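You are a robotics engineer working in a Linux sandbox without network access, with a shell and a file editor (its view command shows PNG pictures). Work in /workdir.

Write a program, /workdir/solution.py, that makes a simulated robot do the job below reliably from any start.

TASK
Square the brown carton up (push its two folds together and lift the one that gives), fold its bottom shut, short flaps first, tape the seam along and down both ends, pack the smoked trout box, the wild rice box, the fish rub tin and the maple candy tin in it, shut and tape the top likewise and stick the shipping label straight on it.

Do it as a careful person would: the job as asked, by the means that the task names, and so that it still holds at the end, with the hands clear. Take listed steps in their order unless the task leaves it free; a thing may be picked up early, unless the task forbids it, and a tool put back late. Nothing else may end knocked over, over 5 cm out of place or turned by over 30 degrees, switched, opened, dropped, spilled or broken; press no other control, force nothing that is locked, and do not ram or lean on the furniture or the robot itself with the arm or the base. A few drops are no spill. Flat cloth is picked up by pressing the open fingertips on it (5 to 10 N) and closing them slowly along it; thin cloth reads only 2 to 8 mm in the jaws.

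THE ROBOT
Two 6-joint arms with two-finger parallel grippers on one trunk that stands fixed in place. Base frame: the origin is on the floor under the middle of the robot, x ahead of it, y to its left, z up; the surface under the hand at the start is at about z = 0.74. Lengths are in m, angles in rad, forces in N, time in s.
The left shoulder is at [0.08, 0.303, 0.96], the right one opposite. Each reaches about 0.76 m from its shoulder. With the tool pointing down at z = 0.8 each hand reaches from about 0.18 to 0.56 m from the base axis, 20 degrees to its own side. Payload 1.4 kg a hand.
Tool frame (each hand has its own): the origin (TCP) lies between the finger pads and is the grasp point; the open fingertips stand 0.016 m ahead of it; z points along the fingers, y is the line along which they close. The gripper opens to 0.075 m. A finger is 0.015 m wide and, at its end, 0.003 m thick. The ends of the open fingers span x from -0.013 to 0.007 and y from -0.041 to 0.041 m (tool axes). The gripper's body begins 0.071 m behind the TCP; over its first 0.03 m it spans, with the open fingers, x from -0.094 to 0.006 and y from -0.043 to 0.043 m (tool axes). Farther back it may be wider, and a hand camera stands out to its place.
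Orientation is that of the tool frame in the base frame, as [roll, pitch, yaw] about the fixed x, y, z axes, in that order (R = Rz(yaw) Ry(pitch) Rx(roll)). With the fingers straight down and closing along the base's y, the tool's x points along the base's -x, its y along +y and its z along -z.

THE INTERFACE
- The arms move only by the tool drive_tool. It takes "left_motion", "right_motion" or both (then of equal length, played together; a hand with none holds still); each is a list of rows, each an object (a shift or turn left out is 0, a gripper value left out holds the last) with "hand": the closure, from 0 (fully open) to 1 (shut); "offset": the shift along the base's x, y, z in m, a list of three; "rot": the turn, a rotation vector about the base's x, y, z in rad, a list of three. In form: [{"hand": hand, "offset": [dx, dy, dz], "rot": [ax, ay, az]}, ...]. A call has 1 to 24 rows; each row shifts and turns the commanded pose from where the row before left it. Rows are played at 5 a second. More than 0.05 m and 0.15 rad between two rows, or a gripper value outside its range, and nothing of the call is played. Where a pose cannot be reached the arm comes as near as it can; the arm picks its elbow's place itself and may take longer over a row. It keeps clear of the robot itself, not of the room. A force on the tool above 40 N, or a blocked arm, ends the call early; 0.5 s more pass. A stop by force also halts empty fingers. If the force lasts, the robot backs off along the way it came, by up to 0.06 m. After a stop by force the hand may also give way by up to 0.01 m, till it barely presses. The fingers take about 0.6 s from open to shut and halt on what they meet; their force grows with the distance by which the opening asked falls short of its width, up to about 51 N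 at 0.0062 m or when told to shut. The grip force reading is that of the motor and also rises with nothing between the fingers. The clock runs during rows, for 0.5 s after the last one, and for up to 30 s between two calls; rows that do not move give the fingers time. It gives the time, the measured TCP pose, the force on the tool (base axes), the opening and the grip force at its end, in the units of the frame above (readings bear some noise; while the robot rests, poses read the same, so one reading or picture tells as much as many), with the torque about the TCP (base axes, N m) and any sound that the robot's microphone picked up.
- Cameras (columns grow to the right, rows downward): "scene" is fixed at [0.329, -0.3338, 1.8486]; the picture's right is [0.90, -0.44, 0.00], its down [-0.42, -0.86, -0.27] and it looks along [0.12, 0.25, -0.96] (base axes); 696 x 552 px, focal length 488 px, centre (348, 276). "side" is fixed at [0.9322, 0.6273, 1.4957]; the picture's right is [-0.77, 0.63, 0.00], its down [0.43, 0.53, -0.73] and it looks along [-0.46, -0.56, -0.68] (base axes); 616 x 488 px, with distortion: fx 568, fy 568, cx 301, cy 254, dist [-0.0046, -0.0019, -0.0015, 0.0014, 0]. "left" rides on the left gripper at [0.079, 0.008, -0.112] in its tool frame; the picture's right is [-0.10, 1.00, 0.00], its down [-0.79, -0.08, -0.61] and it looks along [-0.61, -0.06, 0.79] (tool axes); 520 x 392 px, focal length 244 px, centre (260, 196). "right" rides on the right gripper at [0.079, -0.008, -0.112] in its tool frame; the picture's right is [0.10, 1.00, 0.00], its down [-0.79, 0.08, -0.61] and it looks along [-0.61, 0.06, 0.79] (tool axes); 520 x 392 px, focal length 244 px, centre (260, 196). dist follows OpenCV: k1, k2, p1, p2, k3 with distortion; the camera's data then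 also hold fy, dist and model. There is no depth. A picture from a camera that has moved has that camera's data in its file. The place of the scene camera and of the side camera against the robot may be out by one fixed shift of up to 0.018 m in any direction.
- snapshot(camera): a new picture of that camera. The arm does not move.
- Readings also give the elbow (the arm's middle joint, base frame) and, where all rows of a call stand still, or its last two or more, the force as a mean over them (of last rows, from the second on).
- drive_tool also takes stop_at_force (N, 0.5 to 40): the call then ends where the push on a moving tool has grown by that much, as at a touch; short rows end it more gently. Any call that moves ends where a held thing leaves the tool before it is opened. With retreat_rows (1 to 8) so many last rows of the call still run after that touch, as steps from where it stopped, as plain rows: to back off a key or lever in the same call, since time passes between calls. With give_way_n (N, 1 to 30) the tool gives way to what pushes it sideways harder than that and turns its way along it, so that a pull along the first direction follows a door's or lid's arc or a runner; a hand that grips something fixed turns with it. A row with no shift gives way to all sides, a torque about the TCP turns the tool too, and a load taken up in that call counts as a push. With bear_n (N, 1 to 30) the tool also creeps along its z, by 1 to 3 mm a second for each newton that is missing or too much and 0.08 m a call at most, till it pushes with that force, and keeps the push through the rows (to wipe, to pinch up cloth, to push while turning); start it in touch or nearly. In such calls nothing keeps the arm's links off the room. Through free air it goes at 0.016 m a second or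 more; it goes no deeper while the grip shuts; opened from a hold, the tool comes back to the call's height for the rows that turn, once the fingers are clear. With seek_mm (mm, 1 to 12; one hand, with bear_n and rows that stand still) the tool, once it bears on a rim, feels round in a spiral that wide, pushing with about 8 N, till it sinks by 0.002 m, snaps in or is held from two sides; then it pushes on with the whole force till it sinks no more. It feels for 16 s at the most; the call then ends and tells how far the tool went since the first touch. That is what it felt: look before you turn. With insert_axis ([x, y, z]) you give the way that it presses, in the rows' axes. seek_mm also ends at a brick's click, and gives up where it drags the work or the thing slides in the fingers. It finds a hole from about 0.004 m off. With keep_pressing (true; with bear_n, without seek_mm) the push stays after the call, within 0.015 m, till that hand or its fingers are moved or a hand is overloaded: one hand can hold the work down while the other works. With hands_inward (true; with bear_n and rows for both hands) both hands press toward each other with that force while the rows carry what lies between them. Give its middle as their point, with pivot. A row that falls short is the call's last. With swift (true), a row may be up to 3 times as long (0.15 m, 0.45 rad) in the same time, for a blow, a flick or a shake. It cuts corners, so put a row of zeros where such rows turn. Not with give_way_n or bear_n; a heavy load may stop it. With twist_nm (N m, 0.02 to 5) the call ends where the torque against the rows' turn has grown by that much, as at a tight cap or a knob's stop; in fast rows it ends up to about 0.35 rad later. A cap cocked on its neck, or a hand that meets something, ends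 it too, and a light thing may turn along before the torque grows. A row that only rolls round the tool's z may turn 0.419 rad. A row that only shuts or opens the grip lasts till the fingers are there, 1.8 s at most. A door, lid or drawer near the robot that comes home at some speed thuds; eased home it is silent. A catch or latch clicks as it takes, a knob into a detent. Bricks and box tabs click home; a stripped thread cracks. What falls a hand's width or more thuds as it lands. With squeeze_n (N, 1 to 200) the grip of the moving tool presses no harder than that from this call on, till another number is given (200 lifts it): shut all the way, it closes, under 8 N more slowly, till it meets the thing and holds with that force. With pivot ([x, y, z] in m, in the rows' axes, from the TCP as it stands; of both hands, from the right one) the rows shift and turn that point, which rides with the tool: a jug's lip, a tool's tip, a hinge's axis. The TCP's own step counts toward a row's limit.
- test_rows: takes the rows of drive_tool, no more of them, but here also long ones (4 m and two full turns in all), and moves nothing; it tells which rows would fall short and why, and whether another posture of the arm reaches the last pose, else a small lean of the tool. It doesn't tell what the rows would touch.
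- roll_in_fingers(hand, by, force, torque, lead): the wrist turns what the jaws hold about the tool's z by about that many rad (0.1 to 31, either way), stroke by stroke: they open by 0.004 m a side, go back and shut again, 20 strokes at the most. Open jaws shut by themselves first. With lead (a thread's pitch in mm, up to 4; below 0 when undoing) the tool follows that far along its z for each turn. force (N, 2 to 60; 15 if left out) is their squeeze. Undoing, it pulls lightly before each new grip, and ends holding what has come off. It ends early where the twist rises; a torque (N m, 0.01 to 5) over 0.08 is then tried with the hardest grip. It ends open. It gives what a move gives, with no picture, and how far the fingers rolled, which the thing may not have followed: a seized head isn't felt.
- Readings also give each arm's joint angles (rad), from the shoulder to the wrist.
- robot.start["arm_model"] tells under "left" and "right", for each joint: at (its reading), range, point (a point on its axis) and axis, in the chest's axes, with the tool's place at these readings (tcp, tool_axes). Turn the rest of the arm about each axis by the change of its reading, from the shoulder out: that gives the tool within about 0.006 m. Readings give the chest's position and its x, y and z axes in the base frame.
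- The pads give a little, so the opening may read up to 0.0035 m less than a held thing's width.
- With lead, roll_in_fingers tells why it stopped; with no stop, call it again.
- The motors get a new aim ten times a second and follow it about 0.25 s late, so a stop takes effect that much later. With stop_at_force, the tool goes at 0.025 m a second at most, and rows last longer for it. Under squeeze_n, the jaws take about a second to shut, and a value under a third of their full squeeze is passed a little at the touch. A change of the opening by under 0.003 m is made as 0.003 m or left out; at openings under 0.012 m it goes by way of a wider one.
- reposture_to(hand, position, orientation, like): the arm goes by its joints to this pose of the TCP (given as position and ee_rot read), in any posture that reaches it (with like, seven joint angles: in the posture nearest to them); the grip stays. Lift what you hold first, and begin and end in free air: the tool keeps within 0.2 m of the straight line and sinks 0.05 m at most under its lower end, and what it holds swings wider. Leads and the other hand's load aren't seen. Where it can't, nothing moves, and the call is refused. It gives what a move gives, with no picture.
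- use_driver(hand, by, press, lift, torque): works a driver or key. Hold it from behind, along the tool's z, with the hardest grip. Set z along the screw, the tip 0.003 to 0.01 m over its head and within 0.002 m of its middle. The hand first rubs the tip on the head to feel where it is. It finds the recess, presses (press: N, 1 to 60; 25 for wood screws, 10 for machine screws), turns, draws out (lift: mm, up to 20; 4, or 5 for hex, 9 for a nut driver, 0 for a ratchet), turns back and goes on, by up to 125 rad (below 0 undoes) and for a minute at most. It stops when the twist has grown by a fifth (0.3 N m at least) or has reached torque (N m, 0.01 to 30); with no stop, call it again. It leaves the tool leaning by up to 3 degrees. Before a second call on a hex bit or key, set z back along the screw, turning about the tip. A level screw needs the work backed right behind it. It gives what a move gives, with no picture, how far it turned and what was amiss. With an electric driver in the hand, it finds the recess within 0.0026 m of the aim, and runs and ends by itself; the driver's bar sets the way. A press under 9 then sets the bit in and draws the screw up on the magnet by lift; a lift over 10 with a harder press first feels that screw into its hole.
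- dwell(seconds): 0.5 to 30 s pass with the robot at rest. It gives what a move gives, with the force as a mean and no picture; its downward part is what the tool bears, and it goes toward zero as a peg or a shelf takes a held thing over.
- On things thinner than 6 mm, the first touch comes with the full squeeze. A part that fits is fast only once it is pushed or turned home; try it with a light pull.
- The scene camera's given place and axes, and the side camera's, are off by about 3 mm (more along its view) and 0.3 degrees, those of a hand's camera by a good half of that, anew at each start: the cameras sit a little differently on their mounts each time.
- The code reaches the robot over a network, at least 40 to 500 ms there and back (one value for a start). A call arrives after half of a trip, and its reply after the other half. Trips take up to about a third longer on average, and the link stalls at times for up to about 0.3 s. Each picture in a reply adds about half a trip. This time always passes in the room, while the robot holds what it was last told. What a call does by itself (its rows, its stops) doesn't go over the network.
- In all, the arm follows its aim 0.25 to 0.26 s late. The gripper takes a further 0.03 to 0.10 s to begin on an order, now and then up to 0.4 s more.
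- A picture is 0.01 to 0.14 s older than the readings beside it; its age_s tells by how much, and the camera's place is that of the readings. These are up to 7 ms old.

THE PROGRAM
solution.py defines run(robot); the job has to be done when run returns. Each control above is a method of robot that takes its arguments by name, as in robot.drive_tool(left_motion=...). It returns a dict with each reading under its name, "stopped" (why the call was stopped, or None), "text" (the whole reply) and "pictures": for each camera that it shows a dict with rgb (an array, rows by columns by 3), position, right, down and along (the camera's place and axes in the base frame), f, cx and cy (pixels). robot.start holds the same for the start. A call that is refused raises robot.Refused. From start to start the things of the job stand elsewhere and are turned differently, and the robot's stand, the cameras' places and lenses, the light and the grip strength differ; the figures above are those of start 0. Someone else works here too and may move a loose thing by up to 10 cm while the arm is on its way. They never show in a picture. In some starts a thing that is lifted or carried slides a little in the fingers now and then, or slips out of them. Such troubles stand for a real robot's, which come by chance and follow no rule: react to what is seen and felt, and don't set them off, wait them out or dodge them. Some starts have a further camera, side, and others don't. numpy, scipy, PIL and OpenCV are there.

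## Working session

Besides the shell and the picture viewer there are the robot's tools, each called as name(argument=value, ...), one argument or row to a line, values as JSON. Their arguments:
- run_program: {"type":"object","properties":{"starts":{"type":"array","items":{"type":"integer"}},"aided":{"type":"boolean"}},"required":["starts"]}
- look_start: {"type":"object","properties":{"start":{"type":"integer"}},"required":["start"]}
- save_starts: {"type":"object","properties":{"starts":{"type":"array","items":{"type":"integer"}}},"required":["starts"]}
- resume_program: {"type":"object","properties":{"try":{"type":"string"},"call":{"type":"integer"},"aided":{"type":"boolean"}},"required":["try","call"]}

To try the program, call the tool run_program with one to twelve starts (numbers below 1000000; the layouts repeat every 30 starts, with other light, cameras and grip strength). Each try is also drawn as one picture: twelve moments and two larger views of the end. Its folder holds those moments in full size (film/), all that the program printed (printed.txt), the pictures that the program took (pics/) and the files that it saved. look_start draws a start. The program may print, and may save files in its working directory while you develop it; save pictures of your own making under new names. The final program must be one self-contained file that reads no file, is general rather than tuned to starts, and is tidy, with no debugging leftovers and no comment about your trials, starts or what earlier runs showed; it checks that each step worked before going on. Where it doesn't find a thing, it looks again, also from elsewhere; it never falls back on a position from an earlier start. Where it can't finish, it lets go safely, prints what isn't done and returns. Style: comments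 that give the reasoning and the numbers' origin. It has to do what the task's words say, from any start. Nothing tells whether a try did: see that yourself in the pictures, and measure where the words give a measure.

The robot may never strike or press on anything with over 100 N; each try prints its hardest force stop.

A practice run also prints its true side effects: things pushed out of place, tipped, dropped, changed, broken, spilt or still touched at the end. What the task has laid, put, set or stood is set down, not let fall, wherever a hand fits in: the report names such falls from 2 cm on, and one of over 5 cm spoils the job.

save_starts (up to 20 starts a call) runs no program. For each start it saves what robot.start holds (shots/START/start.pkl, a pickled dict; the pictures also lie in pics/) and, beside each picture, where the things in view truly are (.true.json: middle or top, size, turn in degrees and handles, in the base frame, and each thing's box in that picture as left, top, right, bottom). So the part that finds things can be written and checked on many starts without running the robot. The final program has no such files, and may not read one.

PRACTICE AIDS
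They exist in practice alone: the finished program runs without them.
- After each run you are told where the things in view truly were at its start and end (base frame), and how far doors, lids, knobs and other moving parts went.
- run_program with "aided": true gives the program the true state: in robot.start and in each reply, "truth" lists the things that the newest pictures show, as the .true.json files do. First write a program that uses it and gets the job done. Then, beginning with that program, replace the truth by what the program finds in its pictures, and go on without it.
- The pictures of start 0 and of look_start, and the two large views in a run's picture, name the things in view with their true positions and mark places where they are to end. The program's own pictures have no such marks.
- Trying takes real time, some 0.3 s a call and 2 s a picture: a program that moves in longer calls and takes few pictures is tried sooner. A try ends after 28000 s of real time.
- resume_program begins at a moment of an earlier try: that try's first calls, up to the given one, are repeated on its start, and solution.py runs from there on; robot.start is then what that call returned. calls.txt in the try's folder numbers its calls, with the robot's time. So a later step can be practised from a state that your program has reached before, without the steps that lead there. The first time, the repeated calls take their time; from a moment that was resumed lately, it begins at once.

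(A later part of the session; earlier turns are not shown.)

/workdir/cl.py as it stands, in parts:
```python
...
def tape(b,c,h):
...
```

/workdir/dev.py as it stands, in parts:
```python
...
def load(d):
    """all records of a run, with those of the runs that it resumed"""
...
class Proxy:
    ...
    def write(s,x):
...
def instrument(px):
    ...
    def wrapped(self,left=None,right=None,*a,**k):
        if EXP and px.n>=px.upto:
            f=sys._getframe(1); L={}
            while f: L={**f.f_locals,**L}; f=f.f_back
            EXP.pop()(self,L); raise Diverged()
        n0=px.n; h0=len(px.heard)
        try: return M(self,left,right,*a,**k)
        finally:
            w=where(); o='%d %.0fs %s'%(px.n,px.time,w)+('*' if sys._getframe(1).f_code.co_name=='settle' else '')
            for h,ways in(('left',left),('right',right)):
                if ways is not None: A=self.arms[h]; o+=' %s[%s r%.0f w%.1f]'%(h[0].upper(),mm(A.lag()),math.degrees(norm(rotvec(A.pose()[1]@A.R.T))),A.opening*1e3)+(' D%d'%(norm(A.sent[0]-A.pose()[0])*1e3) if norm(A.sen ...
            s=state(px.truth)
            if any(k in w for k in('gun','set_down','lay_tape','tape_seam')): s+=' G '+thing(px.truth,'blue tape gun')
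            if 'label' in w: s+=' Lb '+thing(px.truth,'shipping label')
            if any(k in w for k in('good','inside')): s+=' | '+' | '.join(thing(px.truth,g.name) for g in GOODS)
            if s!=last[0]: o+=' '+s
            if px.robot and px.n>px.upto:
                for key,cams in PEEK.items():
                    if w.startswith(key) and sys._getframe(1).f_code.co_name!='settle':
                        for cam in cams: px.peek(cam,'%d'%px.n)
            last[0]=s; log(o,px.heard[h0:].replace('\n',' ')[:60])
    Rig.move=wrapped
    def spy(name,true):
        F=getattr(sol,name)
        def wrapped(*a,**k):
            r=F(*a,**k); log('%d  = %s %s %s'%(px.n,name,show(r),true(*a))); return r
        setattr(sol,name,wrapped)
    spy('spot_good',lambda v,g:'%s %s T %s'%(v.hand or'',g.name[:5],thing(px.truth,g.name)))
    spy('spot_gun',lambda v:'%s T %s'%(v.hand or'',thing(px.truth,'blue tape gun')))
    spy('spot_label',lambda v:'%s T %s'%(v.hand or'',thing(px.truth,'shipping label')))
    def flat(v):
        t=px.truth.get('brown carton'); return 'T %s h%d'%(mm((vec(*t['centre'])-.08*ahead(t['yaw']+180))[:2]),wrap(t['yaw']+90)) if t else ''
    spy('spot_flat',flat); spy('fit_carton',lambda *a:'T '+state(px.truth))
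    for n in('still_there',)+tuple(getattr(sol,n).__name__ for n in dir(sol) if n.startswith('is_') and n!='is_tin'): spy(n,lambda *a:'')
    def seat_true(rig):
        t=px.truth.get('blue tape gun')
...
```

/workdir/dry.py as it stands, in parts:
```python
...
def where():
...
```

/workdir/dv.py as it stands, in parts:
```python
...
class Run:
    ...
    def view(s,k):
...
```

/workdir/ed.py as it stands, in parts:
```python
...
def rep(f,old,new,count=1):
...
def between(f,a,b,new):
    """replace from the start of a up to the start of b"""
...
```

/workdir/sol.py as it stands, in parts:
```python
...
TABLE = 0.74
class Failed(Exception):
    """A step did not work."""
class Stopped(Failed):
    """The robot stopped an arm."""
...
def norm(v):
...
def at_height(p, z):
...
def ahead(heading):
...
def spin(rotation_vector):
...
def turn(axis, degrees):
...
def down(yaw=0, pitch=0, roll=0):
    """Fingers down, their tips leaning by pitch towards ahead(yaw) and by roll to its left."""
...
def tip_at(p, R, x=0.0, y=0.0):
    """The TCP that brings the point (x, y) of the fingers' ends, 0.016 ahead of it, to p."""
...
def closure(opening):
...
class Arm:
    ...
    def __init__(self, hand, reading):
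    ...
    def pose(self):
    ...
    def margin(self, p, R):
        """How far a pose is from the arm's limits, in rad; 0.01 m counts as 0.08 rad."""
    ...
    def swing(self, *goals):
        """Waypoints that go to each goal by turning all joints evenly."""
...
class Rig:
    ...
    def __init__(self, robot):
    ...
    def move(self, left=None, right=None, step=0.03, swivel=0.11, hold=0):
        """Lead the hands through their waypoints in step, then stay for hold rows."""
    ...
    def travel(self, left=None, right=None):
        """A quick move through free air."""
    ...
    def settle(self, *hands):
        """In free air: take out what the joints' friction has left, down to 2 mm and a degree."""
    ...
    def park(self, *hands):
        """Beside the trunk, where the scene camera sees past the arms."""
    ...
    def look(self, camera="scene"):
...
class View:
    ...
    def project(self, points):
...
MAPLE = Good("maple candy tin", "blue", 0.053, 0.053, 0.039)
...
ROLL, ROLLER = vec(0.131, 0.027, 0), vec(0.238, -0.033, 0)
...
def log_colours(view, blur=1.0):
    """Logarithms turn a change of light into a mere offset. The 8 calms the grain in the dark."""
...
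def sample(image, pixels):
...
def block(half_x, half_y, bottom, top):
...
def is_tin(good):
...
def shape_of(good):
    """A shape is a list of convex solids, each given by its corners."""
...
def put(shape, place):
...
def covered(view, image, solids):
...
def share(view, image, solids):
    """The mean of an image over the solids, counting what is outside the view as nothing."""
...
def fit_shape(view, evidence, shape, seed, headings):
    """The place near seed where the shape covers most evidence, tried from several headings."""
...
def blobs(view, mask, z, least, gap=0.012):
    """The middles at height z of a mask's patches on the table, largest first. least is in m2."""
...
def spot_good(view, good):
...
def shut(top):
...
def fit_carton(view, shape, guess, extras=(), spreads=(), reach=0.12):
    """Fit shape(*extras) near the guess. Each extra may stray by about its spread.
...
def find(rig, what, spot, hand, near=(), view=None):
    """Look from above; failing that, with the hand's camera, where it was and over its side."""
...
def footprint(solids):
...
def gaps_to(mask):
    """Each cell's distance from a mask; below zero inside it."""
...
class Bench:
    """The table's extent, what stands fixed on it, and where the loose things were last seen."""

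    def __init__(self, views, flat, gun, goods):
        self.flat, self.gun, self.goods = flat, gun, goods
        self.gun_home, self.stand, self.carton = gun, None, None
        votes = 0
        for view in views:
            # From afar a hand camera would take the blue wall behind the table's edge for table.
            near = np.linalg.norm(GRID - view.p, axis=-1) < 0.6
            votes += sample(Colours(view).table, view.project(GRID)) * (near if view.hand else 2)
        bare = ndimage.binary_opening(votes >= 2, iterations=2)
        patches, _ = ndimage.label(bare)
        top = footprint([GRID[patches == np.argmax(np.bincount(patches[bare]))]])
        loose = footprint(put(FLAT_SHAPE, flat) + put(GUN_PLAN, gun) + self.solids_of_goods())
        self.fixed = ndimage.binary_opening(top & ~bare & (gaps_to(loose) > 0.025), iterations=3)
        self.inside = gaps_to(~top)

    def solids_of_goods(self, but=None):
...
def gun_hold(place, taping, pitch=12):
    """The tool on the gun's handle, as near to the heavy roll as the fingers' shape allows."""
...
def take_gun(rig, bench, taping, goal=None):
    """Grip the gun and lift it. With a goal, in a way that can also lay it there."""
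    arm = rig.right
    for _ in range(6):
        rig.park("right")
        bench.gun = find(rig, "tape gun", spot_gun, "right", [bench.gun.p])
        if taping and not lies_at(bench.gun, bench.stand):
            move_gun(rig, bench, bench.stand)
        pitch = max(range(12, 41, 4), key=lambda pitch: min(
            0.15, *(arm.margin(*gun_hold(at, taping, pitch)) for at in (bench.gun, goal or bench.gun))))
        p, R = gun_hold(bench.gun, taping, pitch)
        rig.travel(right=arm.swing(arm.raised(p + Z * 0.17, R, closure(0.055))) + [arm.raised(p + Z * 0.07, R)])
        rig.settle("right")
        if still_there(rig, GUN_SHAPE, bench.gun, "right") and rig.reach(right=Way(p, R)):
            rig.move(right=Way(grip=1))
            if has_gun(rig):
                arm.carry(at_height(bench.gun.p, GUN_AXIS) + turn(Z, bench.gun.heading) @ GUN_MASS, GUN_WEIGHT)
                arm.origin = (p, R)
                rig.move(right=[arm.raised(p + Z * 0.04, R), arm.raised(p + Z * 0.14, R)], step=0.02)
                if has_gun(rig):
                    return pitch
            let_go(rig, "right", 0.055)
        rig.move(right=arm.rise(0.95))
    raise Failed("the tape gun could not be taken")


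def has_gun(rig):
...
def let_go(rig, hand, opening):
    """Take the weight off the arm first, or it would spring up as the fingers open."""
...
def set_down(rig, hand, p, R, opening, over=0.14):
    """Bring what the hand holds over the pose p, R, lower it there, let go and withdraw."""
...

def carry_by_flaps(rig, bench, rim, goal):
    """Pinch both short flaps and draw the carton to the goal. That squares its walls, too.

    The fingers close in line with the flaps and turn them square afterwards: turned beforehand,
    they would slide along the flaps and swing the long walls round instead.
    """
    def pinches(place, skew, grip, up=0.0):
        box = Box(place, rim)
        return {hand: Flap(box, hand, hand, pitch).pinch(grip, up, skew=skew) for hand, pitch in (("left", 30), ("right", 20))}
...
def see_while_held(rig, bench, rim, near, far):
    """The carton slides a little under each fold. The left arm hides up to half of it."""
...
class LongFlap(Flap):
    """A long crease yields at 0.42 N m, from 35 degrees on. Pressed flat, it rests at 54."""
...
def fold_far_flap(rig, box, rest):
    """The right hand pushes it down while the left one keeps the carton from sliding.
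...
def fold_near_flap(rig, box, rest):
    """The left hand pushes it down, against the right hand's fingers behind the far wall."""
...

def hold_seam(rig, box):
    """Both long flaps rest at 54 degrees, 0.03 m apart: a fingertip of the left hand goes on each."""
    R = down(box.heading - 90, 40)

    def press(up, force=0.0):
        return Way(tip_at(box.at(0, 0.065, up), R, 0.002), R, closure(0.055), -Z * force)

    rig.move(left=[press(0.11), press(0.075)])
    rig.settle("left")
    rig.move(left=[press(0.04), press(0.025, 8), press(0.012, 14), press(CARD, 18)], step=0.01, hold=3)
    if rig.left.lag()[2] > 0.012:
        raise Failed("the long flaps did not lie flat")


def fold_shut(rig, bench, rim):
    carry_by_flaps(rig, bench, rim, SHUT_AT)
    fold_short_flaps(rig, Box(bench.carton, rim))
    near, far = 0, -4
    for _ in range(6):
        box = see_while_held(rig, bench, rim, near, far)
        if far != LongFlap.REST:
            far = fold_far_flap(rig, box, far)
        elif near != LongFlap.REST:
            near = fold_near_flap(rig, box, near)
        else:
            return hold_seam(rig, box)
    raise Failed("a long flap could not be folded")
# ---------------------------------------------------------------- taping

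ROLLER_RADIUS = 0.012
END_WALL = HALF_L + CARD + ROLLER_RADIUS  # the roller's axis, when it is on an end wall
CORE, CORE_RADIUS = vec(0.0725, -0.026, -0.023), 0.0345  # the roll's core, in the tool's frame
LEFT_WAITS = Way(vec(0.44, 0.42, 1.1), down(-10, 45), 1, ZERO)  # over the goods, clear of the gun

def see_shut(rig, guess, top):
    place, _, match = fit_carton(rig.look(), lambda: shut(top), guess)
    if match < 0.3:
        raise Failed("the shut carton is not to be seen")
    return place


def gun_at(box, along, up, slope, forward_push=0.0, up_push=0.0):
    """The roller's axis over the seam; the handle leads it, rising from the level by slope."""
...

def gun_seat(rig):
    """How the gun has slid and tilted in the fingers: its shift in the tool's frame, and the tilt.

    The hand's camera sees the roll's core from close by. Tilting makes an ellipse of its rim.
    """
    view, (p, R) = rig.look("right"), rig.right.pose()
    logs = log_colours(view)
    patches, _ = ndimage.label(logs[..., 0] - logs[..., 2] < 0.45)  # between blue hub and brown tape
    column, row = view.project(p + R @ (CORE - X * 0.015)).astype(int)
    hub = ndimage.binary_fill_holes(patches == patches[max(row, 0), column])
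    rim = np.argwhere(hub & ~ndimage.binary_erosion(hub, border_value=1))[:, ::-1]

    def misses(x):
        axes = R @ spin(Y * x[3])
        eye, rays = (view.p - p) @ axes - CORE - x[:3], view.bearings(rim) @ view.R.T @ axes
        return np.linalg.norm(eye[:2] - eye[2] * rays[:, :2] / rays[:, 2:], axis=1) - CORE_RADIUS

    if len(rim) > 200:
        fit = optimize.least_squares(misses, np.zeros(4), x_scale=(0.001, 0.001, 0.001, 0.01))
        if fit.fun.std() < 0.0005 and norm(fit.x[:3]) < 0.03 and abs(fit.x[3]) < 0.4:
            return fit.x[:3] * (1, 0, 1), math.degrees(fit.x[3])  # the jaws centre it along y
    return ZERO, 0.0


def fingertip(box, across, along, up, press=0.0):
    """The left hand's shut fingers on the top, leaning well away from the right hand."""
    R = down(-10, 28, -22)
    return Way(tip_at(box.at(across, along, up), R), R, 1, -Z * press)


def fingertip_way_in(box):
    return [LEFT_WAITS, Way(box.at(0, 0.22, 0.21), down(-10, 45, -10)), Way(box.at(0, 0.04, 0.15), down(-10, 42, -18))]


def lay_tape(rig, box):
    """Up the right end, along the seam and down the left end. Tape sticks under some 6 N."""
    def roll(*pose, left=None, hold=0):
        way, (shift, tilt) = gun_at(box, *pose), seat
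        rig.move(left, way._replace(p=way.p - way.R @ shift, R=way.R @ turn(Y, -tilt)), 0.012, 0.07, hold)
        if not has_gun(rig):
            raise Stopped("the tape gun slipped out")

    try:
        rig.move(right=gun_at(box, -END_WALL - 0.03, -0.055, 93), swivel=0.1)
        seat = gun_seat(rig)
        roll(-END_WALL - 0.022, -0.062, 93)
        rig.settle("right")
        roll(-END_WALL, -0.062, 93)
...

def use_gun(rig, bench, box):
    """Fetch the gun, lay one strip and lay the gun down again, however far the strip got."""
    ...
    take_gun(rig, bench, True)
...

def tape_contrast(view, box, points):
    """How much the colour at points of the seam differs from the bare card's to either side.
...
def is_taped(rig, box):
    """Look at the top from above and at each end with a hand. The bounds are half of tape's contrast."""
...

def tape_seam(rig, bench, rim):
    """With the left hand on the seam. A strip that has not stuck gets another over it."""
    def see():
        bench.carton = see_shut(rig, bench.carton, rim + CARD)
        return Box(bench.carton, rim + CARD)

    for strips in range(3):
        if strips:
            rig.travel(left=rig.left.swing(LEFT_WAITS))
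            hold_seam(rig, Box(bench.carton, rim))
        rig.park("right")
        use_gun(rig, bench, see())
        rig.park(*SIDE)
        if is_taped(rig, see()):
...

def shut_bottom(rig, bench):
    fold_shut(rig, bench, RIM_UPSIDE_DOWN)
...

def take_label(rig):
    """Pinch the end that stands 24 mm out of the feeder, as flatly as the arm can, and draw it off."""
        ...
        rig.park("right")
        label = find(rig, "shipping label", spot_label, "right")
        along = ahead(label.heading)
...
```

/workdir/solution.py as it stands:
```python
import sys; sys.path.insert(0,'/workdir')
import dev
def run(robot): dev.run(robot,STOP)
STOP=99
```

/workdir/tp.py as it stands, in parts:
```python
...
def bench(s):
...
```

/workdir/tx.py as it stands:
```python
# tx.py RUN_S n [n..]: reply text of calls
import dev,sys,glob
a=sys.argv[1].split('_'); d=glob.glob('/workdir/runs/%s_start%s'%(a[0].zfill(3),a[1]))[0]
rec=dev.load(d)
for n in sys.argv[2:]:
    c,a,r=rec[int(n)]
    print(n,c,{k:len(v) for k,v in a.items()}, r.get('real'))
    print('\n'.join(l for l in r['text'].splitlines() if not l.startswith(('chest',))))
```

```bash
cd /workdir && cat parts/40*; cat t6.py; cat ed.py
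```

```text
# ---------------------------------------------------------------- finding things

# Where a thing is: its reference point on the table and its heading.
Place = namedtuple("Place", "p heading")
Good = namedtuple("Good", "name colour length width height")
TROUT = Good("smoked trout box", "red", 0.12, 0.052, 0.028)
RICE = Good("wild rice box", "green", 0.10, 0.05, 0.036)
FISH_RUB = Good("fish rub tin", "yellow", 0.053, 0.053, 0.039)
MAPLE = Good("maple candy tin", "blue", 0.053, 0.053, 0.039)
GOODS = (TROUT, RICE, FISH_RUB, MAPLE)

# The carton: half its length and width, the height of its walls, the depth of its flaps.
HALF_L, HALF_W, WALL, FLAP = 0.11, 0.08, 0.101, 0.08
FLAT_HALF = (WALL / 2 + FLAP, HALF_L + HALF_W)

# The gun lying on its side, from its handle's middle, with x towards the roller.
GUN_AXIS = TABLE + 0.029
ROLL, ROLLER = vec(0.131, 0.027, 0), vec(0.238, -0.033, 0)
LABEL_HEIGHT = TABLE + 0.075


def log_colours(view, blur=1.0):
    """Logarithms turn a change of light into a mere offset. The 8 calms the grain in the dark."""
    return np.log(cv2.GaussianBlur(view.rgb.astype(np.float32), (0, 0), blur) + 8)


class Colours:
    """A view's colours against the blue table's, which takes out the cast and the exposure."""

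    def __init__(self, view):
        logs = log_colours(view, 0.7)
        x, y = np.meshgrid(np.linspace(0.33, 0.75, 40), np.linspace(-0.62, 0.62, 100))
        table = sample(logs, view.project(np.stack([x, y, 0 * x + TABLE], -1))).reshape(-1, 3)
        table = table[(table[:, 2] - table[:, 0] > 0.1) & (table[:, 0] > math.log(50))]
        logs -= np.median(table, 0) if len(table) else np.median(logs, (0, 1))
        warm, light = logs[..., 0] - logs[..., 2], logs.mean(-1)
        green = logs[..., 1] - (logs[..., 0] + logs[..., 2]) / 2
        self.light = light
        # Each bound lies between the two colours that it parts. Grey is at a warmth of 0.25.
        table = (np.abs(warm) < 0.13) & (np.abs(green) < 0.06) & (np.abs(light + 0.15) < 0.45)
        # White print on blue blends to the table's colour, but only in thin lines.
        self.table = cv2.morphologyEx(table.astype(np.uint8), cv2.MORPH_OPEN, np.ones((5, 5), np.uint8)) > 0
        # Glare pales a colour but leaves its hue: red is at 5 degrees, the tape roll 30, the
        # carton 33, yellow 45, green 123 and blue -142. The table has a fullness of 0.22.
        r, g, b = np.moveaxis(np.exp(logs + vec(-0.125, 0, 0.125)), -1, 0)
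        hue = np.degrees(np.arctan2(math.sqrt(3) * (g - b), 2 * r - g - b))
        full = 1 - np.minimum(np.minimum(r, g), b) / np.maximum(np.maximum(r, g), b)
        self.blue = (np.abs(hue + 142) < 20) & (full > 0.33)
        self.red = (np.abs(hue) < 17) & (full > 0.35)
        self.green = (np.abs(hue - 120) < 45) & (full > 0.12) & (light > -1.1)
        self.yellow = (np.abs(hue - 50) < 10) & (full > 0.5)
        self.tan = (np.abs(hue - 30) < 10) & (full > 0.28)
        self.orange = self.tan & (full > 0.56)
        self.brown = self.tan & ~self.orange
        self.white = (light > 0.33) & (warm < 0.48)
        self.dark = (light < -0.1) & (warm > 0.1) & (warm < 0.5) & (np.abs(green) < 0.08)


def sample(image, pixels):
    pixels = pixels.astype(np.float32)
    return cv2.remap(image.astype(np.float32), pixels[..., 0], pixels[..., 1], cv2.INTER_LINEAR)


def block(half_x, half_y, bottom, top):
    return np.array(list(itertools.product((-half_x, half_x), (-half_y, half_y), (bottom, top))))


def drum(radius, bottom, top):
    return np.array([at_height(ahead(a) * radius, z) for a in range(0, 360, 24) for z in (bottom, top)])


def is_tin(good):
    return good.length == good.width


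def shape_of(good):
    """A shape is a list of convex solids, each given by its corners."""
    if is_tin(good):
        return [drum(good.width / 2, 0, good.height)]
    return [block(good.length / 2, good.width / 2, 0, good.height)]


GUN_SHAPE = [block(0.066, 0.012, 0.016, 0.042) + X * 0.005, drum(0.055, 0.005, 0.053) + ROLL]
LABEL_SHAPE = [block(0.057, 0.038, LABEL_HEIGHT - TABLE, LABEL_HEIGHT - TABLE)]
FLAT_SHAPE = [block(*FLAT_HALF, 0.001, 0.01)]


def placed(shape, x, y, heading):
    R = turn(Z, heading)
    return [solid @ R.T + (x, y, TABLE) for solid in shape]


def put(shape, place):
    return placed(shape, *place.p[:2], place.heading)


def outline(view, solids):
    """The solids' picture: a window of the view, and how much of each pixel in it they cover."""
    pixels = [np.clip(view.project(solid), -2000, 2000) for solid in solids]
    size = view.rgb.shape[1::-1]
    low = np.clip(np.vstack(pixels).min(0) - 1, 0, np.subtract(size, 1)).astype(int)
    high = np.clip(np.vstack(pixels).max(0) + 3, low + 1, size).astype(int)
    mask = np.zeros((high - low)[::-1], np.uint8)
    for corners in pixels:
        cv2.fillConvexPoly(mask, cv2.convexHull(((corners - low) * 16).astype(np.int32)), 255, cv2.LINE_AA, 4)
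    return np.s_[low[1]:high[1], low[0]:high[0]], mask * np.float32(1 / 255)


def covered(view, image, solids):
    window, mask = outline(view, solids)
    return float((image[window] * mask).sum())


def share(view, image, solids):
    """The mean of an image over the solids, counting what is outside the view as nothing."""
    whole = max(cv2.contourArea(cv2.convexHull(view.project(solid).astype(np.float32))) for solid in solids)
    return covered(view, image, solids) / max(outline(view, solids)[1].sum(), whole, 1)


def climb(score, start, steps, halvings=5):
    """Pattern search for a maximum, in ever smaller steps."""
    best, value = np.array(start, float), score(start)
    for size in 0.5 ** np.arange(halvings):
        for _ in range(30):
            before = value
            for step in np.vstack([np.diag(steps), -np.diag(steps)]) * size:
                trial = score(best + step)
                if trial > value:
                    best, value = best + step, trial
            if value == before:
                break
    return best, value


def fit_shape(view, evidence, shape, seed, headings):
    """The place near seed where the shape covers most evidence, tried from several headings."""
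    evidence = cv2.GaussianBlur(evidence.astype(np.float32), (0, 0), 1.0)

    def score(pose):
        return covered(view, evidence, placed(shape, *pose))

    starts = sorted(((*seed(heading)[:2], heading) for heading in headings), key=score)[-2:]
    (x, y, heading), _ = max((climb(score, start, (0.008, 0.008, 6)) for start in starts), key=lambda r: r[1])
    return Place(vec(x, y, TABLE), heading)


def blobs(view, mask, z, least, gap=0.012):
    """The middles at height z of a mask's patches on the table, largest first. least is in m2."""
    pixel = norm(view.p - view.on_plane(view.centre, z)) / view.f
    near = cv2.dilate(mask.astype(np.uint8), np.ones((int(gap / pixel) + 1,) * 2, np.uint8))
    count, labels = cv2.connectedComponents(near)
    points = view.on_plane(np.c_[columns, rows], z)
    inside = (np.abs(points[:, 0] - 0.5) < 0.33) & (np.abs(points[:, 1]) < 0.8)
    points, labels = points[inside], labels[rows, columns][inside]
    areas = np.bincount(labels, (np.linalg.norm(points - view.p, axis=1) / view.f) ** 2, count)
    return [points[labels == k].mean(0) for k in np.argsort(-areas) if areas[k] > least]


def spot_good(view, good):
    colours = Colours(view)
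    own = getattr(colours, good.colour)
    # The print and the lid's rim count a little; what belongs to other things counts against.
    evidence = np.where(own, 1, np.where(colours.table | colours.brown, -1, np.where(colours.dark, 0, 0.6)))
    shape = shape_of(good)
    for middle in blobs(view, own, TABLE + good.height * 0.8, 0.0003)[:4]:
        place = fit_shape(view, evidence, shape, lambda _: middle, [0] if is_tin(good) else range(0, 180, 15))
        solids = put(shape, place)
        around = put([shape[0] * (1.7, 1.7, 1)], place)
        # The gun is blue too: its handle runs on past a tin's rim, and its hub lies in the roll.
        gun = good is MAPLE and (covered(view, own, around) > 1.3 * covered(view, own, solids)
                                 or share(view, colours.orange, around) > 0.12)
        if not gun and share(view, own, solids) > 0.15 and share(view, evidence, solids) > 0.5:
            return place
    return None


def spot_gun(view):
    """By the blue hub in its roll of tape, and the blue handle beside that."""
    colours = Colours(view)
    evidence = np.where(colours.orange | colours.blue, 1, np.where(colours.table, -1, np.where(colours.brown, 0, 0.3)))
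    for middle in blobs(view, colours.blue, TABLE + 0.055, 0.0008, gap=0.002)[:5]:
        if share(view, colours.tan, placed([drum(0.052, 0.053, 0.053)], *middle[:2], 0)) > 0.2:
            place = fit_shape(view, evidence, GUN_SHAPE, lambda h: middle - turn(Z, h) @ ROLL, range(-180, 180, 6))
            handle, roll = put(GUN_SHAPE, place)
            if (share(view, colours.blue, [handle]) > 0.15 and share(view, colours.table, [handle]) < 0.25
                    and share(view, colours.tan | colours.blue, [roll]) > 0.6):
                return place
    return None


def spot_label(view):
    """Its heading points along it away from the robot: the end that stands out is the near one."""
    colours = Colours(view)
    for middle in blobs(view, colours.white, LABEL_HEIGHT, 0.003, gap=0.004)[:6]:
        # Close the print, which is thinner than 12 mm.
        size = int(0.012 * view.f / norm(middle - view.p)) // 2 * 2 + 1
        paper = cv2.morphologyEx(colours.white.astype(np.uint8), cv2.MORPH_CLOSE, np.ones((size, size), np.uint8))
        place = fit_shape(view, paper * 2.0 - 1, LABEL_SHAPE, lambda _: middle, range(-90, 90, 15))
        inner, outer = (put([LABEL_SHAPE[0] * (k, k, 1)], place) for k in (1, 1.4))
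        # It is the one white patch of just its size that has the black feeder around it.
        if (share(view, paper, inner) > 0.85 and covered(view, paper, outer) < 1.12 * covered(view, paper, inner)
                and share(view, colours.dark, outer) > 0.12):
            return Place(place.p, wrap(place.heading, 180))
    return None


def table_in_view(view, colours):
    """The pixels that have the table behind them. The floor around it is as brown as the carton."""
    mask = np.zeros(colours.table.shape, np.uint8)
    patches, count = ndimage.label(colours.table)
    if count:
        sizes = np.bincount(patches[colours.table])
        rows, columns = np.nonzero(sizes[patches] > 0.05 * sizes.max())
        cv2.fillConvexPoly(mask, cv2.convexHull(np.c_[columns, rows].astype(np.int32)), 1)
    return mask > 0


def spot_flat(view):
    """The flat carton's middle, headed so that its short upper panel is on the left."""
    colours = Colours(view)
    card = colours.brown & table_in_view(view, colours)
    evidence = np.where(colours.table, -1, card)
    solid = cv2.erode(card.astype(np.uint8), np.ones((7, 7), np.uint8)) > 0
    for middle in blobs(view, solid, TABLE + 0.01, 0.02)[:2]:
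        place = fit_shape(view, evidence, FLAT_SHAPE, lambda _: middle, range(-90, 90, 10))
        if share(view, evidence, put(FLAT_SHAPE, place)) > 0.5:
            # The slots between the upper flaps are dark lines 0.03 m to the left of the middle.
            def slots(heading):
                grid = np.array([[(x, y, 0.01) for x in (-0.115, -0.1, -0.085, -0.07, 0.07, 0.085, 0.1, 0.115)]
                                 for y in np.arange(0.02, 0.041, 0.001)])
                lines = sample(colours.light, view.project(placed([grid], *place.p[:2], heading)[0]))
                return (lines - np.median(lines, 0)).mean(1).min()

            return Place(place.p, wrap(min((place.heading, place.heading + 180), key=slots)))
    return None


# real survey replays -> bench pickles + maps
import sys,dev,sol,pickle,tp,glob,os
from sol import *
def surveyed(d):
    f='v/bench_%s.pkl'%os.path.basename(d)
    rec=dev.load(d); px=dev.Proxy(None,rec,max(rec)); rig=Rig(px)
    def adj(views):
        key='/workdir/v/adj_%x.pkl'%int(sum(int(v.rgb[::7,::7].sum())*(i+1) for i,v in enumerate(views))); return pickle.load(open(key,'rb'))
    sol.adjust=adj; dev.TOL[0]=1; b=survey(rig); rig.robot=None; return rig,b
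if __name__=='__main__':
  ims=[]
  for a in sys.argv[1:]:
    r,s=a.split('_'); rig,b=surveyed('runs/%s_start%s'%(r,s)); bt,L=tp.bench(int(s)%30); ex=[]
    try: g=b.gun_stand(rig.right); ex=[(put(GUN_PLAN,g),(255,100,0))]
    except Failed: g=None
    print(a,dev.show(g))
    im=tp.show(b,[(b.solids_of_goods(),(190,190,255))]+ex,s)
    T=footprint(put([block(.06,.062,0,0)+X*.026,block(.057,.038,0,0)],L))[::-1,::-1]
    im[T&~ndimage.binary_erosion(T)]=(0,0,255)
    ims.append(im)
  tp.sheet(ims,3)
# edit helper: rep('file prefix', old, new)
import glob
def rep(f,old,new,count=1):
    p=glob.glob('/workdir/parts/%s*'%f)[0]; s=open(p).read()
    assert s.count(old)>=1,('missing',f,old[:70])
    assert count!=1 or s.count(old)==1,('many',f,old[:70])
    open(p,'w').write(s.replace(old,new))
def between(f,a,b,new):
    """replace from the start of a up to the start of b"""
    p=glob.glob('/workdir/parts/%s*'%f)[0]; s=open(p).read(); i=s.index(a); j=s.index(b,i) if b else len(s)
    open(p,'w').write(s[:i]+new+s[j:])
```

```bash
cd /workdir && ./py - <<'E'
import dev
rec=dev.load('runs/095_start1')
for n,(c,a,r) in rec.items():
    if r.get('stopped') and 'held thing' not in r['stopped']: print(n,r['stopped'][:200])
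E
grep -n "spot_good\|look_at_goods" parts/* | cut -c1-160; cat parts/85*
```

```text
585 stopped in row 3 (right hand): the force on the tool passed its limit at 40 N (the readings are from after the stop); the commanded pose is now the measured one
parts/40_vision.py:160:def spot_good(view, good):
parts/60_clear.py:9:    goods = {good: find(rig, good.name, lambda v: spot_good(v, good), "left", view=view) for good in GOODS}
parts/60_clear.py:81:def look_at_goods(rig, bench):
parts/60_clear.py:85:        bench.goods[good] = find(rig, good.name, lambda v: spot_good(v, good), "left", [last.p], view)
parts/60_clear.py:116:        look_at_goods(rig, bench)
parts/85_pack.py:82:    seen = spot_good(rig.look(), good)
# ---------------------------------------------------------------- turning over and packing

def turn_over(rig, bench):
    """Clamp the end walls between the hands, lift, and roll the left wrist by half a turn.

    The left hand's two fingertips drive the carton; the right's shut tips are its other bearing.
    """
    def clamp(place, height, roll, push=0.0, gap=0.0):
        box = Box(place, height)
        axis = turn(box.across, 3) @ box.along
        left_R = turn(axis, roll) @ frame(-axis, -Z)
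        right_R = level(place.heading + 82, 22, 80)
        half = HALF_L + CARD + gap
        return {"left": Way(tip_at(box.origin + axis * half, left_R), left_R, closure(0.045), -axis * push),
                "right": Way(tip_at(box.origin - axis * half, right_R, 0.002), right_R, 1, axis * push)}

    # The lower fingertip is just on the wall. Lifted to `high`, the flaps swing clear of the table.
    held, high = RIM_UPSIDE_DOWN - WALL + 0.034, 0.905
    for _ in range(3):
        rig.park(*SIDE)
        start = see_shut(rig, bench.carton, RIM_UPSIDE_DOWN + CARD)
        above = clamp(start, held + 0.1, -90, gap=0.04)
        rig.travel(**{hand: arm.swing(arm.raised(*above[hand][:3])) for hand, arm in rig.arms.items()})
        rig.move(**clamp(start, held, -90, gap=0.025))
        rig.settle(*SIDE)
        if still_there(rig, shut(RIM_UPSIDE_DOWN), start):
            break
        rig.move(**{hand: arm.rise(0.98) for hand, arm in rig.arms.items()})
    else:
        raise Failed("the carton does not stay put")
    rig.move(**together(clamp(start, held, -90), clamp(start, held, -90, 8)), step=0.01)
    rig.move(**clamp(start, high, -90, 8), step=0.015)
    for f in (0.25, 0.5, 0.75, 1):
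        place = Place(start.p + (TURNED_AT.p - start.p) * f, start.heading + (TURNED_AT.heading - start.heading) * f)
        rig.move(**clamp(place, high, -90 + 180 * f, 8), swivel=0.1)
    low = TABLE + RIM_UPSIDE_DOWN + CARD - held
    rig.move(**clamp(TURNED_AT, low + 0.015, 90, 8), step=0.015)
    rig.move(**clamp(TURNED_AT, low - 0.008, 90, 8), step=0.008)
    rig.move(**together(clamp(TURNED_AT, low - 0.004, 90), clamp(TURNED_AT, low, 90, gap=0.03)), step=0.012)
    rig.move(**{hand: arm.rise(1.0) for hand, arm in rig.arms.items()})
    bench.carton = TURNED_AT


# Across, along, the TCP's height, the tool's yaw against the carton, and its roll. The right short
# flap will be folded deep inside, so that end stays empty. The boxes lie across the middle, rice on
# trout, and the tins stand at the left end, where the hand leans away from the long walls.
PLACES_INSIDE = {TROUT: (-0.042, 0, 0.804, 0, 0), RICE: (-0.04, 0, 0.816, 0, 0),
                 FISH_RUB: (-0.035, 0.066, 0.802, -90, -10), MAPLE: (0.035, 0.066, 0.802, -90, 10)}


def put_inside(rig, bench, good):
    """Say whether the good was still in the hand to be put in."""
    arm = rig.left
    across, along, height, yaw, roll = PLACES_INSIDE[good]
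    for _ in range(3):
        box = Box(bench.carton, RIM_UPRIGHT)
        p, R = at_height(box.at(across, along), height), down(box.heading + yaw, 0, roll)
        # Carried level, as it was taken, so that its far end clears the flaps.
        over = arm.raised(at_height(p, 0.98), down(box.heading + yaw, PACKING_HOLDS[good][0], roll))
        rig.move(left=[arm.rise(0.98), over], step=0.04, swivel=0.14)
        if still_there(rig, standing(RIM_UPRIGHT, (0,) * 4), bench.carton):
            break
        rig.park("left")
        bench.carton, _ = see_open(rig, bench.carton, RIM_UPRIGHT)
    else:
        raise Failed("the carton does not stay put")
    rig.settle("left")
    if not has_good(rig, good):
        let_go(rig, "left", 0.075)
        return False
    rig.move(left=[arm.raised(at_height(p, 0.92), R), arm.raised(at_height(p, 0.87), R)], step=0.02)
    rig.settle("left")
    rig.move(left=[Way(p + Z * 0.02, R), Way(p, R)], step=0.012)
    let_go(rig, "left", good.width + 0.013)
    rig.move(left=[arm.raised(at_height(p, 0.88), R), over])
    return True


def is_packed(rig, bench, good, released):
    """A good that was let go in the carton may be hidden there; one that slipped has to be seen in it."""
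    rig.park("left")
    seen = spot_good(rig.look(), good)
    return footprint(put(shut(TABLE), bench.carton))[tuple(cells(seen.p))] if seen else released


def pack(rig, bench):
    carry_by_flaps(rig, bench, RIM_UPRIGHT, PACK_AT)
    rig.move(left=Way(grip=0.5), right=Way(grip=0.5))
    rig.move(**{hand: arm.rise(1.0) for hand, arm in rig.arms.items()})
    rig.park(*SIDE)
    for good in GOODS:
        for _ in range(4):
            set_goods_aside(rig, bench, GRID[..., 1] - GOODS_FROM_Y + 0.05)
            bench.carton, _ = see_open(rig, bench.carton, RIM_UPRIGHT)
            hold = best_hold(rig.left, bench, good, bench.goods[good], True)
            released = take_good(rig, bench, good, hold) and put_inside(rig, bench, good)
            if is_packed(rig, bench, good, released):
                del bench.goods[good]
                break
        else:
            raise Failed(f"the {good.name} could not be packed")
```

```bash
cd /workdir && W=170 ./lg 095_1 578 592 | sed 's/ t90 w92//'; ./py tx.py 095_1 585 | cut -c1-600 | head -30
```

```text
578 lay_tape:1800 R[1,0,-4 r0 w21.8] G 428,156,996 y-84 t92 
579 lay_tape:1800 R[-2,-2,3 r1 w21.8] G 426,191,1006 y-84 t92 
580 lay_tape:1800 R[-2,-3,5 r1 w21.8] G 423,239,1009 y-83 t92 heard: snap
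581 use_gun:1819 R[-2,-2,0 r0 w21.8] T[90 94 90 90] G 452,-344,1127 y-83 t92 
582 set_down:1187 R[-4,-2,0 r1 w21.8] T[90 94 90 90] G 260,-278,791 y-66 t17 
586 set_down:1189 R[-1,0,1 r0 w21.8] T[- 94 90 90] G 263,-276,769 y-65 t1 
587 set_down:1190 R[0,1,2 r1 w21.8] T[- 94 90 90] G 263,-276,769 y-65 t0 
588 set_down:1190 R[-3,3,-3 r2 w54.7] 
589 set_down:1191 R[-11,3,-5 r2 w54.7] T[90 94 90 90] G 263,-276,769 y-65 t0 
591 tape_seam:1864 L[-1,-1,-1 r0] R[-9,4,-6 r2 w54.7] G 263,-276,769 y-65 t0 
592 = fit_carton (451,-108 h3.3 () 0.939) T 
585 drive_tool {'right_motion': 3} 585
time: 1132.7
left_position: [0.4368, 0.4156, 1.1028]
left_ee_rot: [-3.14, 0.81, 2.953]
left_contact_force: [0.1, -1.2, 0.4]
left_wrist_torque: [0.04, 0.01, 0.01]
left_grip_width: 0.0
left_grasp_force: 41.0
left_joint angles: [-0.431, 0.04, 0.0, 1.44, 0.953, 1.136, -0.457]
left_elbow: [0.088, 0.313, 1.2242]
right_position: [0.2873, -0.3229, 0.7685]
right_ee_rot: [-3.075, -0.019, -1.091]
right_contact_force: [1.6, 0.2, 0.2]
right_wrist_torque: [0.04, 0.23, -0.04]
right_grip_width: 0.0218
right_grasp_force: 57.0
right_joint angles: [0.072, 0.141, 0.0, 2.681, 0.251, 1.562, -1.981]
right_elbow: [0.1168, -0.296, 1.221]
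right joints allow a turn about the tool's z of: [4.363, 0.0]
stops so far: 1, the hardest at 40 N
stopped in row 3 (right hand): the force on the tool passed its limit at 40 N (the readings are from after the stop); the commanded pose is now the measured one
```

```bash
cd /workdir && ./py - <<'E'
from ed import *
rep('80','CORE, CORE_RADIUS = vec(0.0725, -0.026, -0.023), 0.0345','CORE, CORE_RADIUS = vec(0.0725, -0.026, -0.028), 0.034')
between('80','def gun_seat','def fingertip(','''def gun_seat(rig):
    """How the gun has slid and tilted in the fingers: its shift in the tool's frame, and the tilt.

    The hand's camera sees the roll's core from close by, as a black ring between the blue hub and
    the brown tape. Tilting makes an ellipse of it. None if there is no such ring.
    """
    view, (p, R) = rig.look("right"), rig.right.pose()
    hub, radii = np.maximum(view.project(p + R @ (CORE - X * 0.005)), 5), np.arange(0, 260, 0.5)
    spokes = hub + np.array([np.outer(radii, ahead(angle)[:2]) for angle in range(4, 177, 3)])
    logs = sample(log_colours(view), spokes)
    to_tape = radii[np.argmax(logs[..., 0] - logs[..., 2] > 0.3, 1), None] - radii
    darkest = np.argmin(np.where((to_tape > -2.5) & (to_tape < 15), logs.max(-1), np.inf), 1)
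    bearings = view.bearings(spokes[np.arange(len(spokes)), darkest]) @ view.R.T

    def misses(x):
        axes = R @ spin(Y * x[3])
        eye, rays = (view.p - p) @ axes - CORE - x[:3], bearings @ axes
        return np.linalg.norm(eye[:2] - eye[2] * rays[:, :2] / rays[:, 2:], axis=1) - CORE_RADIUS

    fit = optimize.least_squares(misses, np.zeros(4), x_scale=(1, 1, 1, 10), loss="cauchy", f_scale=0.0003)
    if np.mean(np.abs(fit.fun) < 0.0005) < 0.7 or norm(fit.x[:3]) > 0.03:
        return None
    return fit.x[:3] * (1, 0, 1), math.degrees(fit.x[3])  # the jaws centre it along y


def beside_carton(bench):
    return gun_at(Box(bench.carton, 0.9), -0.33, 0, 60)


def fetch_gun(rig, bench):
    """Bring the gun upright beside the carton and return its seat. A gun that sits askew is taken anew."""
    for _ in range(4):
        take_gun(rig, bench, True)
        rig.right.contact = down(180).T @ (ROLLER - X * TAPING_GRIP)
        rig.move(right=beside_carton(bench), step=0.02, swivel=0.08)
        seat = has_gun(rig) and gun_seat(rig)
        if seat and abs(seat[1]) < 10:
            return seat
        lay_gun_down(rig, bench)
    raise Failed("the tape gun does not sit straight in the fingers")


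def lay_gun_down(rig, bench):
    if has_gun(rig):
        set_down(rig, "right", *gun_hold(bench.stand, True), 0.055, over=0.16)
    else:
        let_go(rig, "right", 0.055)


''')
between('80','def lay_tape','        roll(-END_WALL - 0.022','''def lay_tape(rig, bench, box, aside):
    """Up the right end, along the seam and down the left end.

    Tape sticks under some 6 N, and only with the roller within 15 mm of the seam. Pressed, the soft
    wrist brings the roller nearer to the robot than it is aimed, so it is aimed aside.
    """
    def roll(*pose, left=None, hold=0):
        way, (shift, tilt) = gun_at(box, *pose), seat
        p = way.p - way.R @ shift + box.across * aside
        rig.move(left, way._replace(p=p, R=way.R @ turn(Y, -tilt)), 0.012, 0.07, hold)
        if not has_gun(rig):
            raise Stopped("the tape gun slipped out")

    try:
        seat = fetch_gun(rig, bench)
        rig.move(right=[gun_at(Box(bench.carton, 0.9), -0.18, -0.04, 93), gun_at(box, -END_WALL - 0.03, -0.055, 93)],
                 step=0.025, swivel=0.09)
''')
rep('80','''    seat = gun_seat(rig)
    roll(END_WALL + 0.012, -0.03, 3)''','''    seat = gun_seat(rig) or seat
    roll(END_WALL + 0.012, -0.03, 3)''')
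between('80','def use_gun','def tape_contrast','''def use_gun(rig, bench, box, aside):
    """Lay one strip, and lay the gun down again however far the strip got."""
    arm, level_box = rig.right, Box(bench.carton, 0.9)
    try:
        lay_tape(rig, bench, box, aside)
    except Stopped as trouble:
        print(f"The strip is cut short, because {trouble}.")
        rig.move(right=Way(at_height(arm.p, max(arm.p[2], 0.95)), push=ZERO))
    if not has_gun(rig):
        arm.load = (ZERO, 0.0)
    along = (arm.p + arm.R @ arm.contact - box.origin) @ box.along
    over_the_top = ((0.2, 0, 60), (0.1, 0.045, 70), (0, 0.05, 75), (-0.22, 0.04, 75))
    way_back = [gun_at(level_box, *pose) for pose in over_the_top if pose[0] < along + 0.1]
    rig.move(right=way_back + [beside_carton(bench)], step=0.03, swivel=0.1)
    lay_gun_down(rig, bench)


''')
between('80','def tape_seam','def shut_bottom','''def tape_seam(rig, bench, rim):
    """A strip that has not stuck all along gets another over it, aimed a little differently."""
    for aside in (0.007, 0.013, 0.002, 0.007):
        use_gun(rig, bench, hold_seam(rig, bench, rim), aside)
        rig.park(*SIDE)
        bench.carton = see_shut(rig, bench.carton, rim + CARD)
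        if is_taped(rig, Box(bench.carton, rim + CARD)):
            return
        rig.travel(left=rig.left.swing(LEFT_WAITS))
    raise Failed("the tape does not stick")


''')
# see_shut moves to the flaps' part
rep('80','''def see_shut(rig, guess, top):
    place, _, match = fit_carton(rig.look(), lambda: shut(top), guess)
    if match < 0.3:
        raise Failed("the shut carton is not to be seen")
    return place


''','')
rep('75','def carry_by_flaps','''def see_shut(rig, guess, top):
    place, _, match = fit_carton(rig.look(), lambda: shut(top), guess)
    if match < 0.3:
        raise Failed("the shut carton is not to be seen")
    return place


def carry_by_flaps''')
between('75','def hold_seam','def fold_shut','''def hold_seam(rig, bench, rim):
    """Press both long flaps flat with the left hand, keep them so, and return the shut top.

    They rest at 54 degrees, 0.03 m apart, and a fingertip goes on each. One that misses its flap
    drops between them, which shows as the hand being off the seam.
    """
    def press(up, force=0.0):
        R = down(box.heading - 90, 40)
        return Way(tip_at(box.at(aside, 0.065, up), R, 0.002), R, closure(0.058), -Z * force)

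    for aside in (0.004, 0.009, -0.002):  # the pressing arm falls short by 4 mm
        box = see_while_held(rig, bench, rim, LongFlap.REST, LongFlap.REST)
        rig.move(left=[press(0.11), press(0.075)])
        rig.settle("left")
        rig.move(left=[press(0.04), press(0.025, 8), press(0.012, 14), press(CARD, 18)], step=0.01, hold=3)
        bench.carton = see_shut(rig, bench.carton, rim + CARD)
        top = Box(bench.carton, rim + CARD)
        if rig.left.lag()[2] < 0.013 and abs((rig.left.pose()[0] - top.origin) @ top.across) < 0.015:
            return top
        rig.move(left=[press(0.025, 8), press(0.05), press(0.135)], step=0.015)
    raise Failed("the long flaps did not lie flat")


''')
between('75','    near, far = 0, -4',None,'''    near, far = 0, -4
    for _ in range(5):
        box = see_while_held(rig, bench, rim, near, far)
        if far != LongFlap.REST:
            far = fold_far_flap(rig, box, far)
        else:
            near = fold_near_flap(rig, box, near)
        if near == LongFlap.REST:
            return
    raise Failed("a long flap could not be folded")


''')
# survey
rep('60','''    goods = {good: find(rig, good.name, lambda v: spot_good(v, good), "left", view=view) for good in GOODS}
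    return Bench(views, flat, gun, goods)''','''    label = find(rig, "shipping label", spot_label, "right", view=view)
    goods = {good: find(rig, good.name, lambda v: spot_good(v, good, gun), "left", view=view) for good in GOODS}
    return Bench(views, flat, gun, label, goods)''')
rep('60','lambda v: spot_good(v, good), "left", [last.p]','lambda v: spot_good(v, good, bench.gun), "left", [last.p]')
rep('85','spot_good(rig.look(), good)','spot_good(rig.look(), good, bench.gun)')
rep('40','def spot_good(view, good):\n','def spot_good(view, good, gun):\n')
between('40','    for middle in blobs(view, own, TABLE + good.height','def spot_gun','''    for middle in blobs(view, own, TABLE + good.height * 0.8, 0.0003)[:5]:
        place = fit_shape(view, evidence, shape, lambda _: middle, [0] if is_tin(good) else range(0, 180, 15))
        solids = put(shape, place)
        if share(view, own, solids) > 0.15 and share(view, evidence, solids) > 0.5 and not is_on_gun(place.p, gun):
            return place
    return None


def is_on_gun(p, gun):
    """Its hub and its handle are as blue as the maple tin, which cannot stand this close to them."""
    local = turn(Z, -gun.heading) @ (p - gun.p)
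    return norm(local - ROLL) < 0.06 or abs(local[0]) < 0.08 and abs(local[1]) < 0.025


''')
rep('40','FLAT_SHAPE =','FEEDER_PLAN = LABEL_SHAPE + [block(0.06, 0.062, 0, 0) + X * 0.026]\nFLAT_SHAPE =')
rep('50','''    def __init__(self, views, flat, gun, goods):
        self.flat, self.gun, self.goods = flat, gun, goods''','''    def __init__(self, views, flat, gun, label, goods):
        self.flat, self.gun, self.label, self.goods = flat, gun, label, goods''')
between('50','        patches, _ = ndimage.label(bare)','        self.inside','''        loose = gaps_to(footprint(put(FLAT_SHAPE, flat) + put(GUN_PLAN, gun) + self.solids_of_goods())) < 0.025
        patches, _ = ndimage.label(bare | loose)
        top = footprint([GRID[bare & (patches == np.argmax(np.bincount(patches[bare])))]])
        self.fixed = ndimage.binary_opening(top & ~bare & ~loose, iterations=3) | footprint(put(FEEDER_PLAN, label))
''')
rep('88','def take_label(rig):','def take_label(rig, bench):')
rep('88','label = find(rig, "shipping label", spot_label, "right")','label = find(rig, "shipping label", spot_label, "right", [bench.label.p])')
rep('88','        take_label(rig)','        take_label(rig, bench)')
rep('60','''        pitch = max(range(12, 41, 4), key=lambda pitch: min(
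            0.15, *(arm.margin(*gun_hold(at, taping, pitch)) for at in (bench.gun, goal or bench.gun))))
''','''        margins = {pitch: min(0.15, *(arm.margin(*gun_hold(at, taping, pitch)) for at in (bench.gun, goal or bench.gun)))
                   for pitch in range(12, 61, 4)}
        pitch = max(margins, key=margins.get)
        if margins[pitch] < -0.05:
            raise Failed("the tape gun is out of reach")
''')
E
grep -n "def bench" -A22 tp.py; cat mk
```

```text
5:def bench(s):
6-    T=tr(s); v=View(pickle.load(open('shots/%d/start.pkl'%s,'rb'))['pictures']['scene'],None)
7-    P=lambda k,a=0:Place(at_height(T[k]['centre'],TABLE),T[k]['yaw']+a)
8-    b=Bench.__new__(Bench); f=spot_flat(v)
9-    if 'brown carton' in T: c=P('brown carton',90); f=Place(c.p-.08*ahead(c.heading+90),wrap(c.heading))
10-    g=T.get('blue tape gun'); b.flat=f; b.gun=b.gun_home=Place(at_height(g['handles'][0],TABLE),g['yaw']) if g else spot_gun(v) or Place(vec(.4,-.3,TABLE),0)
11-    b.goods={g:P(g.name) for g in GOODS if g.name in T}
12-    c=Colours(v); tb=sample(c.table,v.project(GRID))>.5; e=np.nonzero(tb.mean(1)>.12)[0].min(); top=(GRID[...,0]>=GRID[e,0,0])&(abs(GRID[...,1])<.72); b.inside=gaps_to(~top)
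13-    L=P('shipping label',90) if 'shipping label' in T else Place(vec(.55,-.52,TABLE),0)
14-    lf=(sample((np.log(v.rgb[...,0]+8.)-np.log(v.rgb[...,2]+8.)+.27),v.project(GRID))>.38)&(sample(c.light,v.project(GRID))>.3)&(GRID[...,0]>.55)&(abs(GRID[...,1])<.2); lf=footprint([GRID[ndimage.binary_opening(lf&~(gaps_to(footprint(put(FLAT_SHAPE,f)))<.02),iterations=1)]])
15-    b.fixed=footprint(put([block(.06,.062,0,0)+X*.026,block(.057,.038,0,0)],L))|lf
16-    return b,L
17-def show(b,extra,s):
18-    im=np.full(GRID.shape,255,np.uint8); im[b.inside<0]=200; im[footprint(b.flat_sweep())]=(200,230,240); im[footprint(put(FLAT_SHAPE,b.flat))]=(110,160,200); im[b.fixed]=60
19-    for so,col in extra: im[footprint(so)]=col
20-    im=im[::-1,::-1].copy(); cv2.putText(im,str(s),(3,14),0,.5,(0,0,255),1); return im
21-if __name__=='__main__':
22-  ims=[]
23-  for s in range(30):
24-    b,L=bench(s); t0=time.time(); ex=[(b.solids_of_goods(),(190,190,255))]; o=''
25-    try:
26-        g=b.gun_stand(AR); ex.append((put(GUN_PLAN,g),(255,100,0))); o+='gun %s %d room %.3f'%(g.p[:2].round(2),g.heading,room(b.gaps(b.flat_sweep()+put(shut(TABLE),SHUT_AT)),g.p,g.heading,GUN_DISCS))
27-    except Failed as e: o+=str(e)
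#!/bin/bash
cd /workdir; cat parts/*.py > sol.py; python3 -m pyflakes sol.py 2>/dev/null; python3 -c "import sol"
```

```bash
cd /workdir && ./py - <<'E'
from ed import *
rep('60','for pitch in range(12, 61, 4)}','for pitch in range(12, 41, 4)}')
between('40','    for middle in blobs(view, own, TABLE + good.height','def spot_gun','''    for middle in blobs(view, own, TABLE + good.height * 0.8, 0.0003)[:5]:
        place = fit_shape(view, evidence, shape, lambda _: middle, [0] if is_tin(good) else range(0, 180, 15))
        solids = put(shape, place)
        if (share(view, own, solids) > 0.15 and share(view, evidence, solids) > 0.5
                and not (good is MAPLE and belongs_to_gun(view, colours, place, gun))):
            return place
    return None


def belongs_to_gun(view, colours, place, gun):
    """The gun is as blue as the maple tin. But its hub lies in the roll, and its handle is longer."""
    tin, = shape_of(MAPLE)
    inner, outer = put([tin], place), put([tin * (1.7, 1.7, 1)], place)
    local = turn(Z, -gun.heading) @ (place.p - gun.p)
    return (norm(local - ROLL) < 0.06 or abs(local[0]) < 0.08 and abs(local[1]) < 0.025
            or share(view, colours.orange, outer) > 0.12
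            or covered(view, colours.blue, outer) > 1.3 * covered(view, colours.blue, inner))


''')
s=open('dev.py').read()
s=s.replace("spy('spot_good',lambda v,g:","spy('spot_good',lambda v,g,gun:").replace("'set_down','lay_tape','tape_seam'","'set_down','lay_tape','tape_seam'")
open('dev.py','w').write(s)
E
./mk && ./py t6.py 095_9 095_11 095_21 095_1 095_6 095_13 095_10 095_3 095_12 2>&1 | tail -12
```

```text
095_9 240,-190 h-55.0
095_11 270,-330 h-75.0
095_21 250,-180 h-65.0
095_1 260,-280 h-65.0
095_6 490,-330 h-70.0
095_13 460,-330 h-75.0
095_10 530,-340 h-75.0
095_3 260,-270 h-85.0
095_12 260,-270 h-85.0
```

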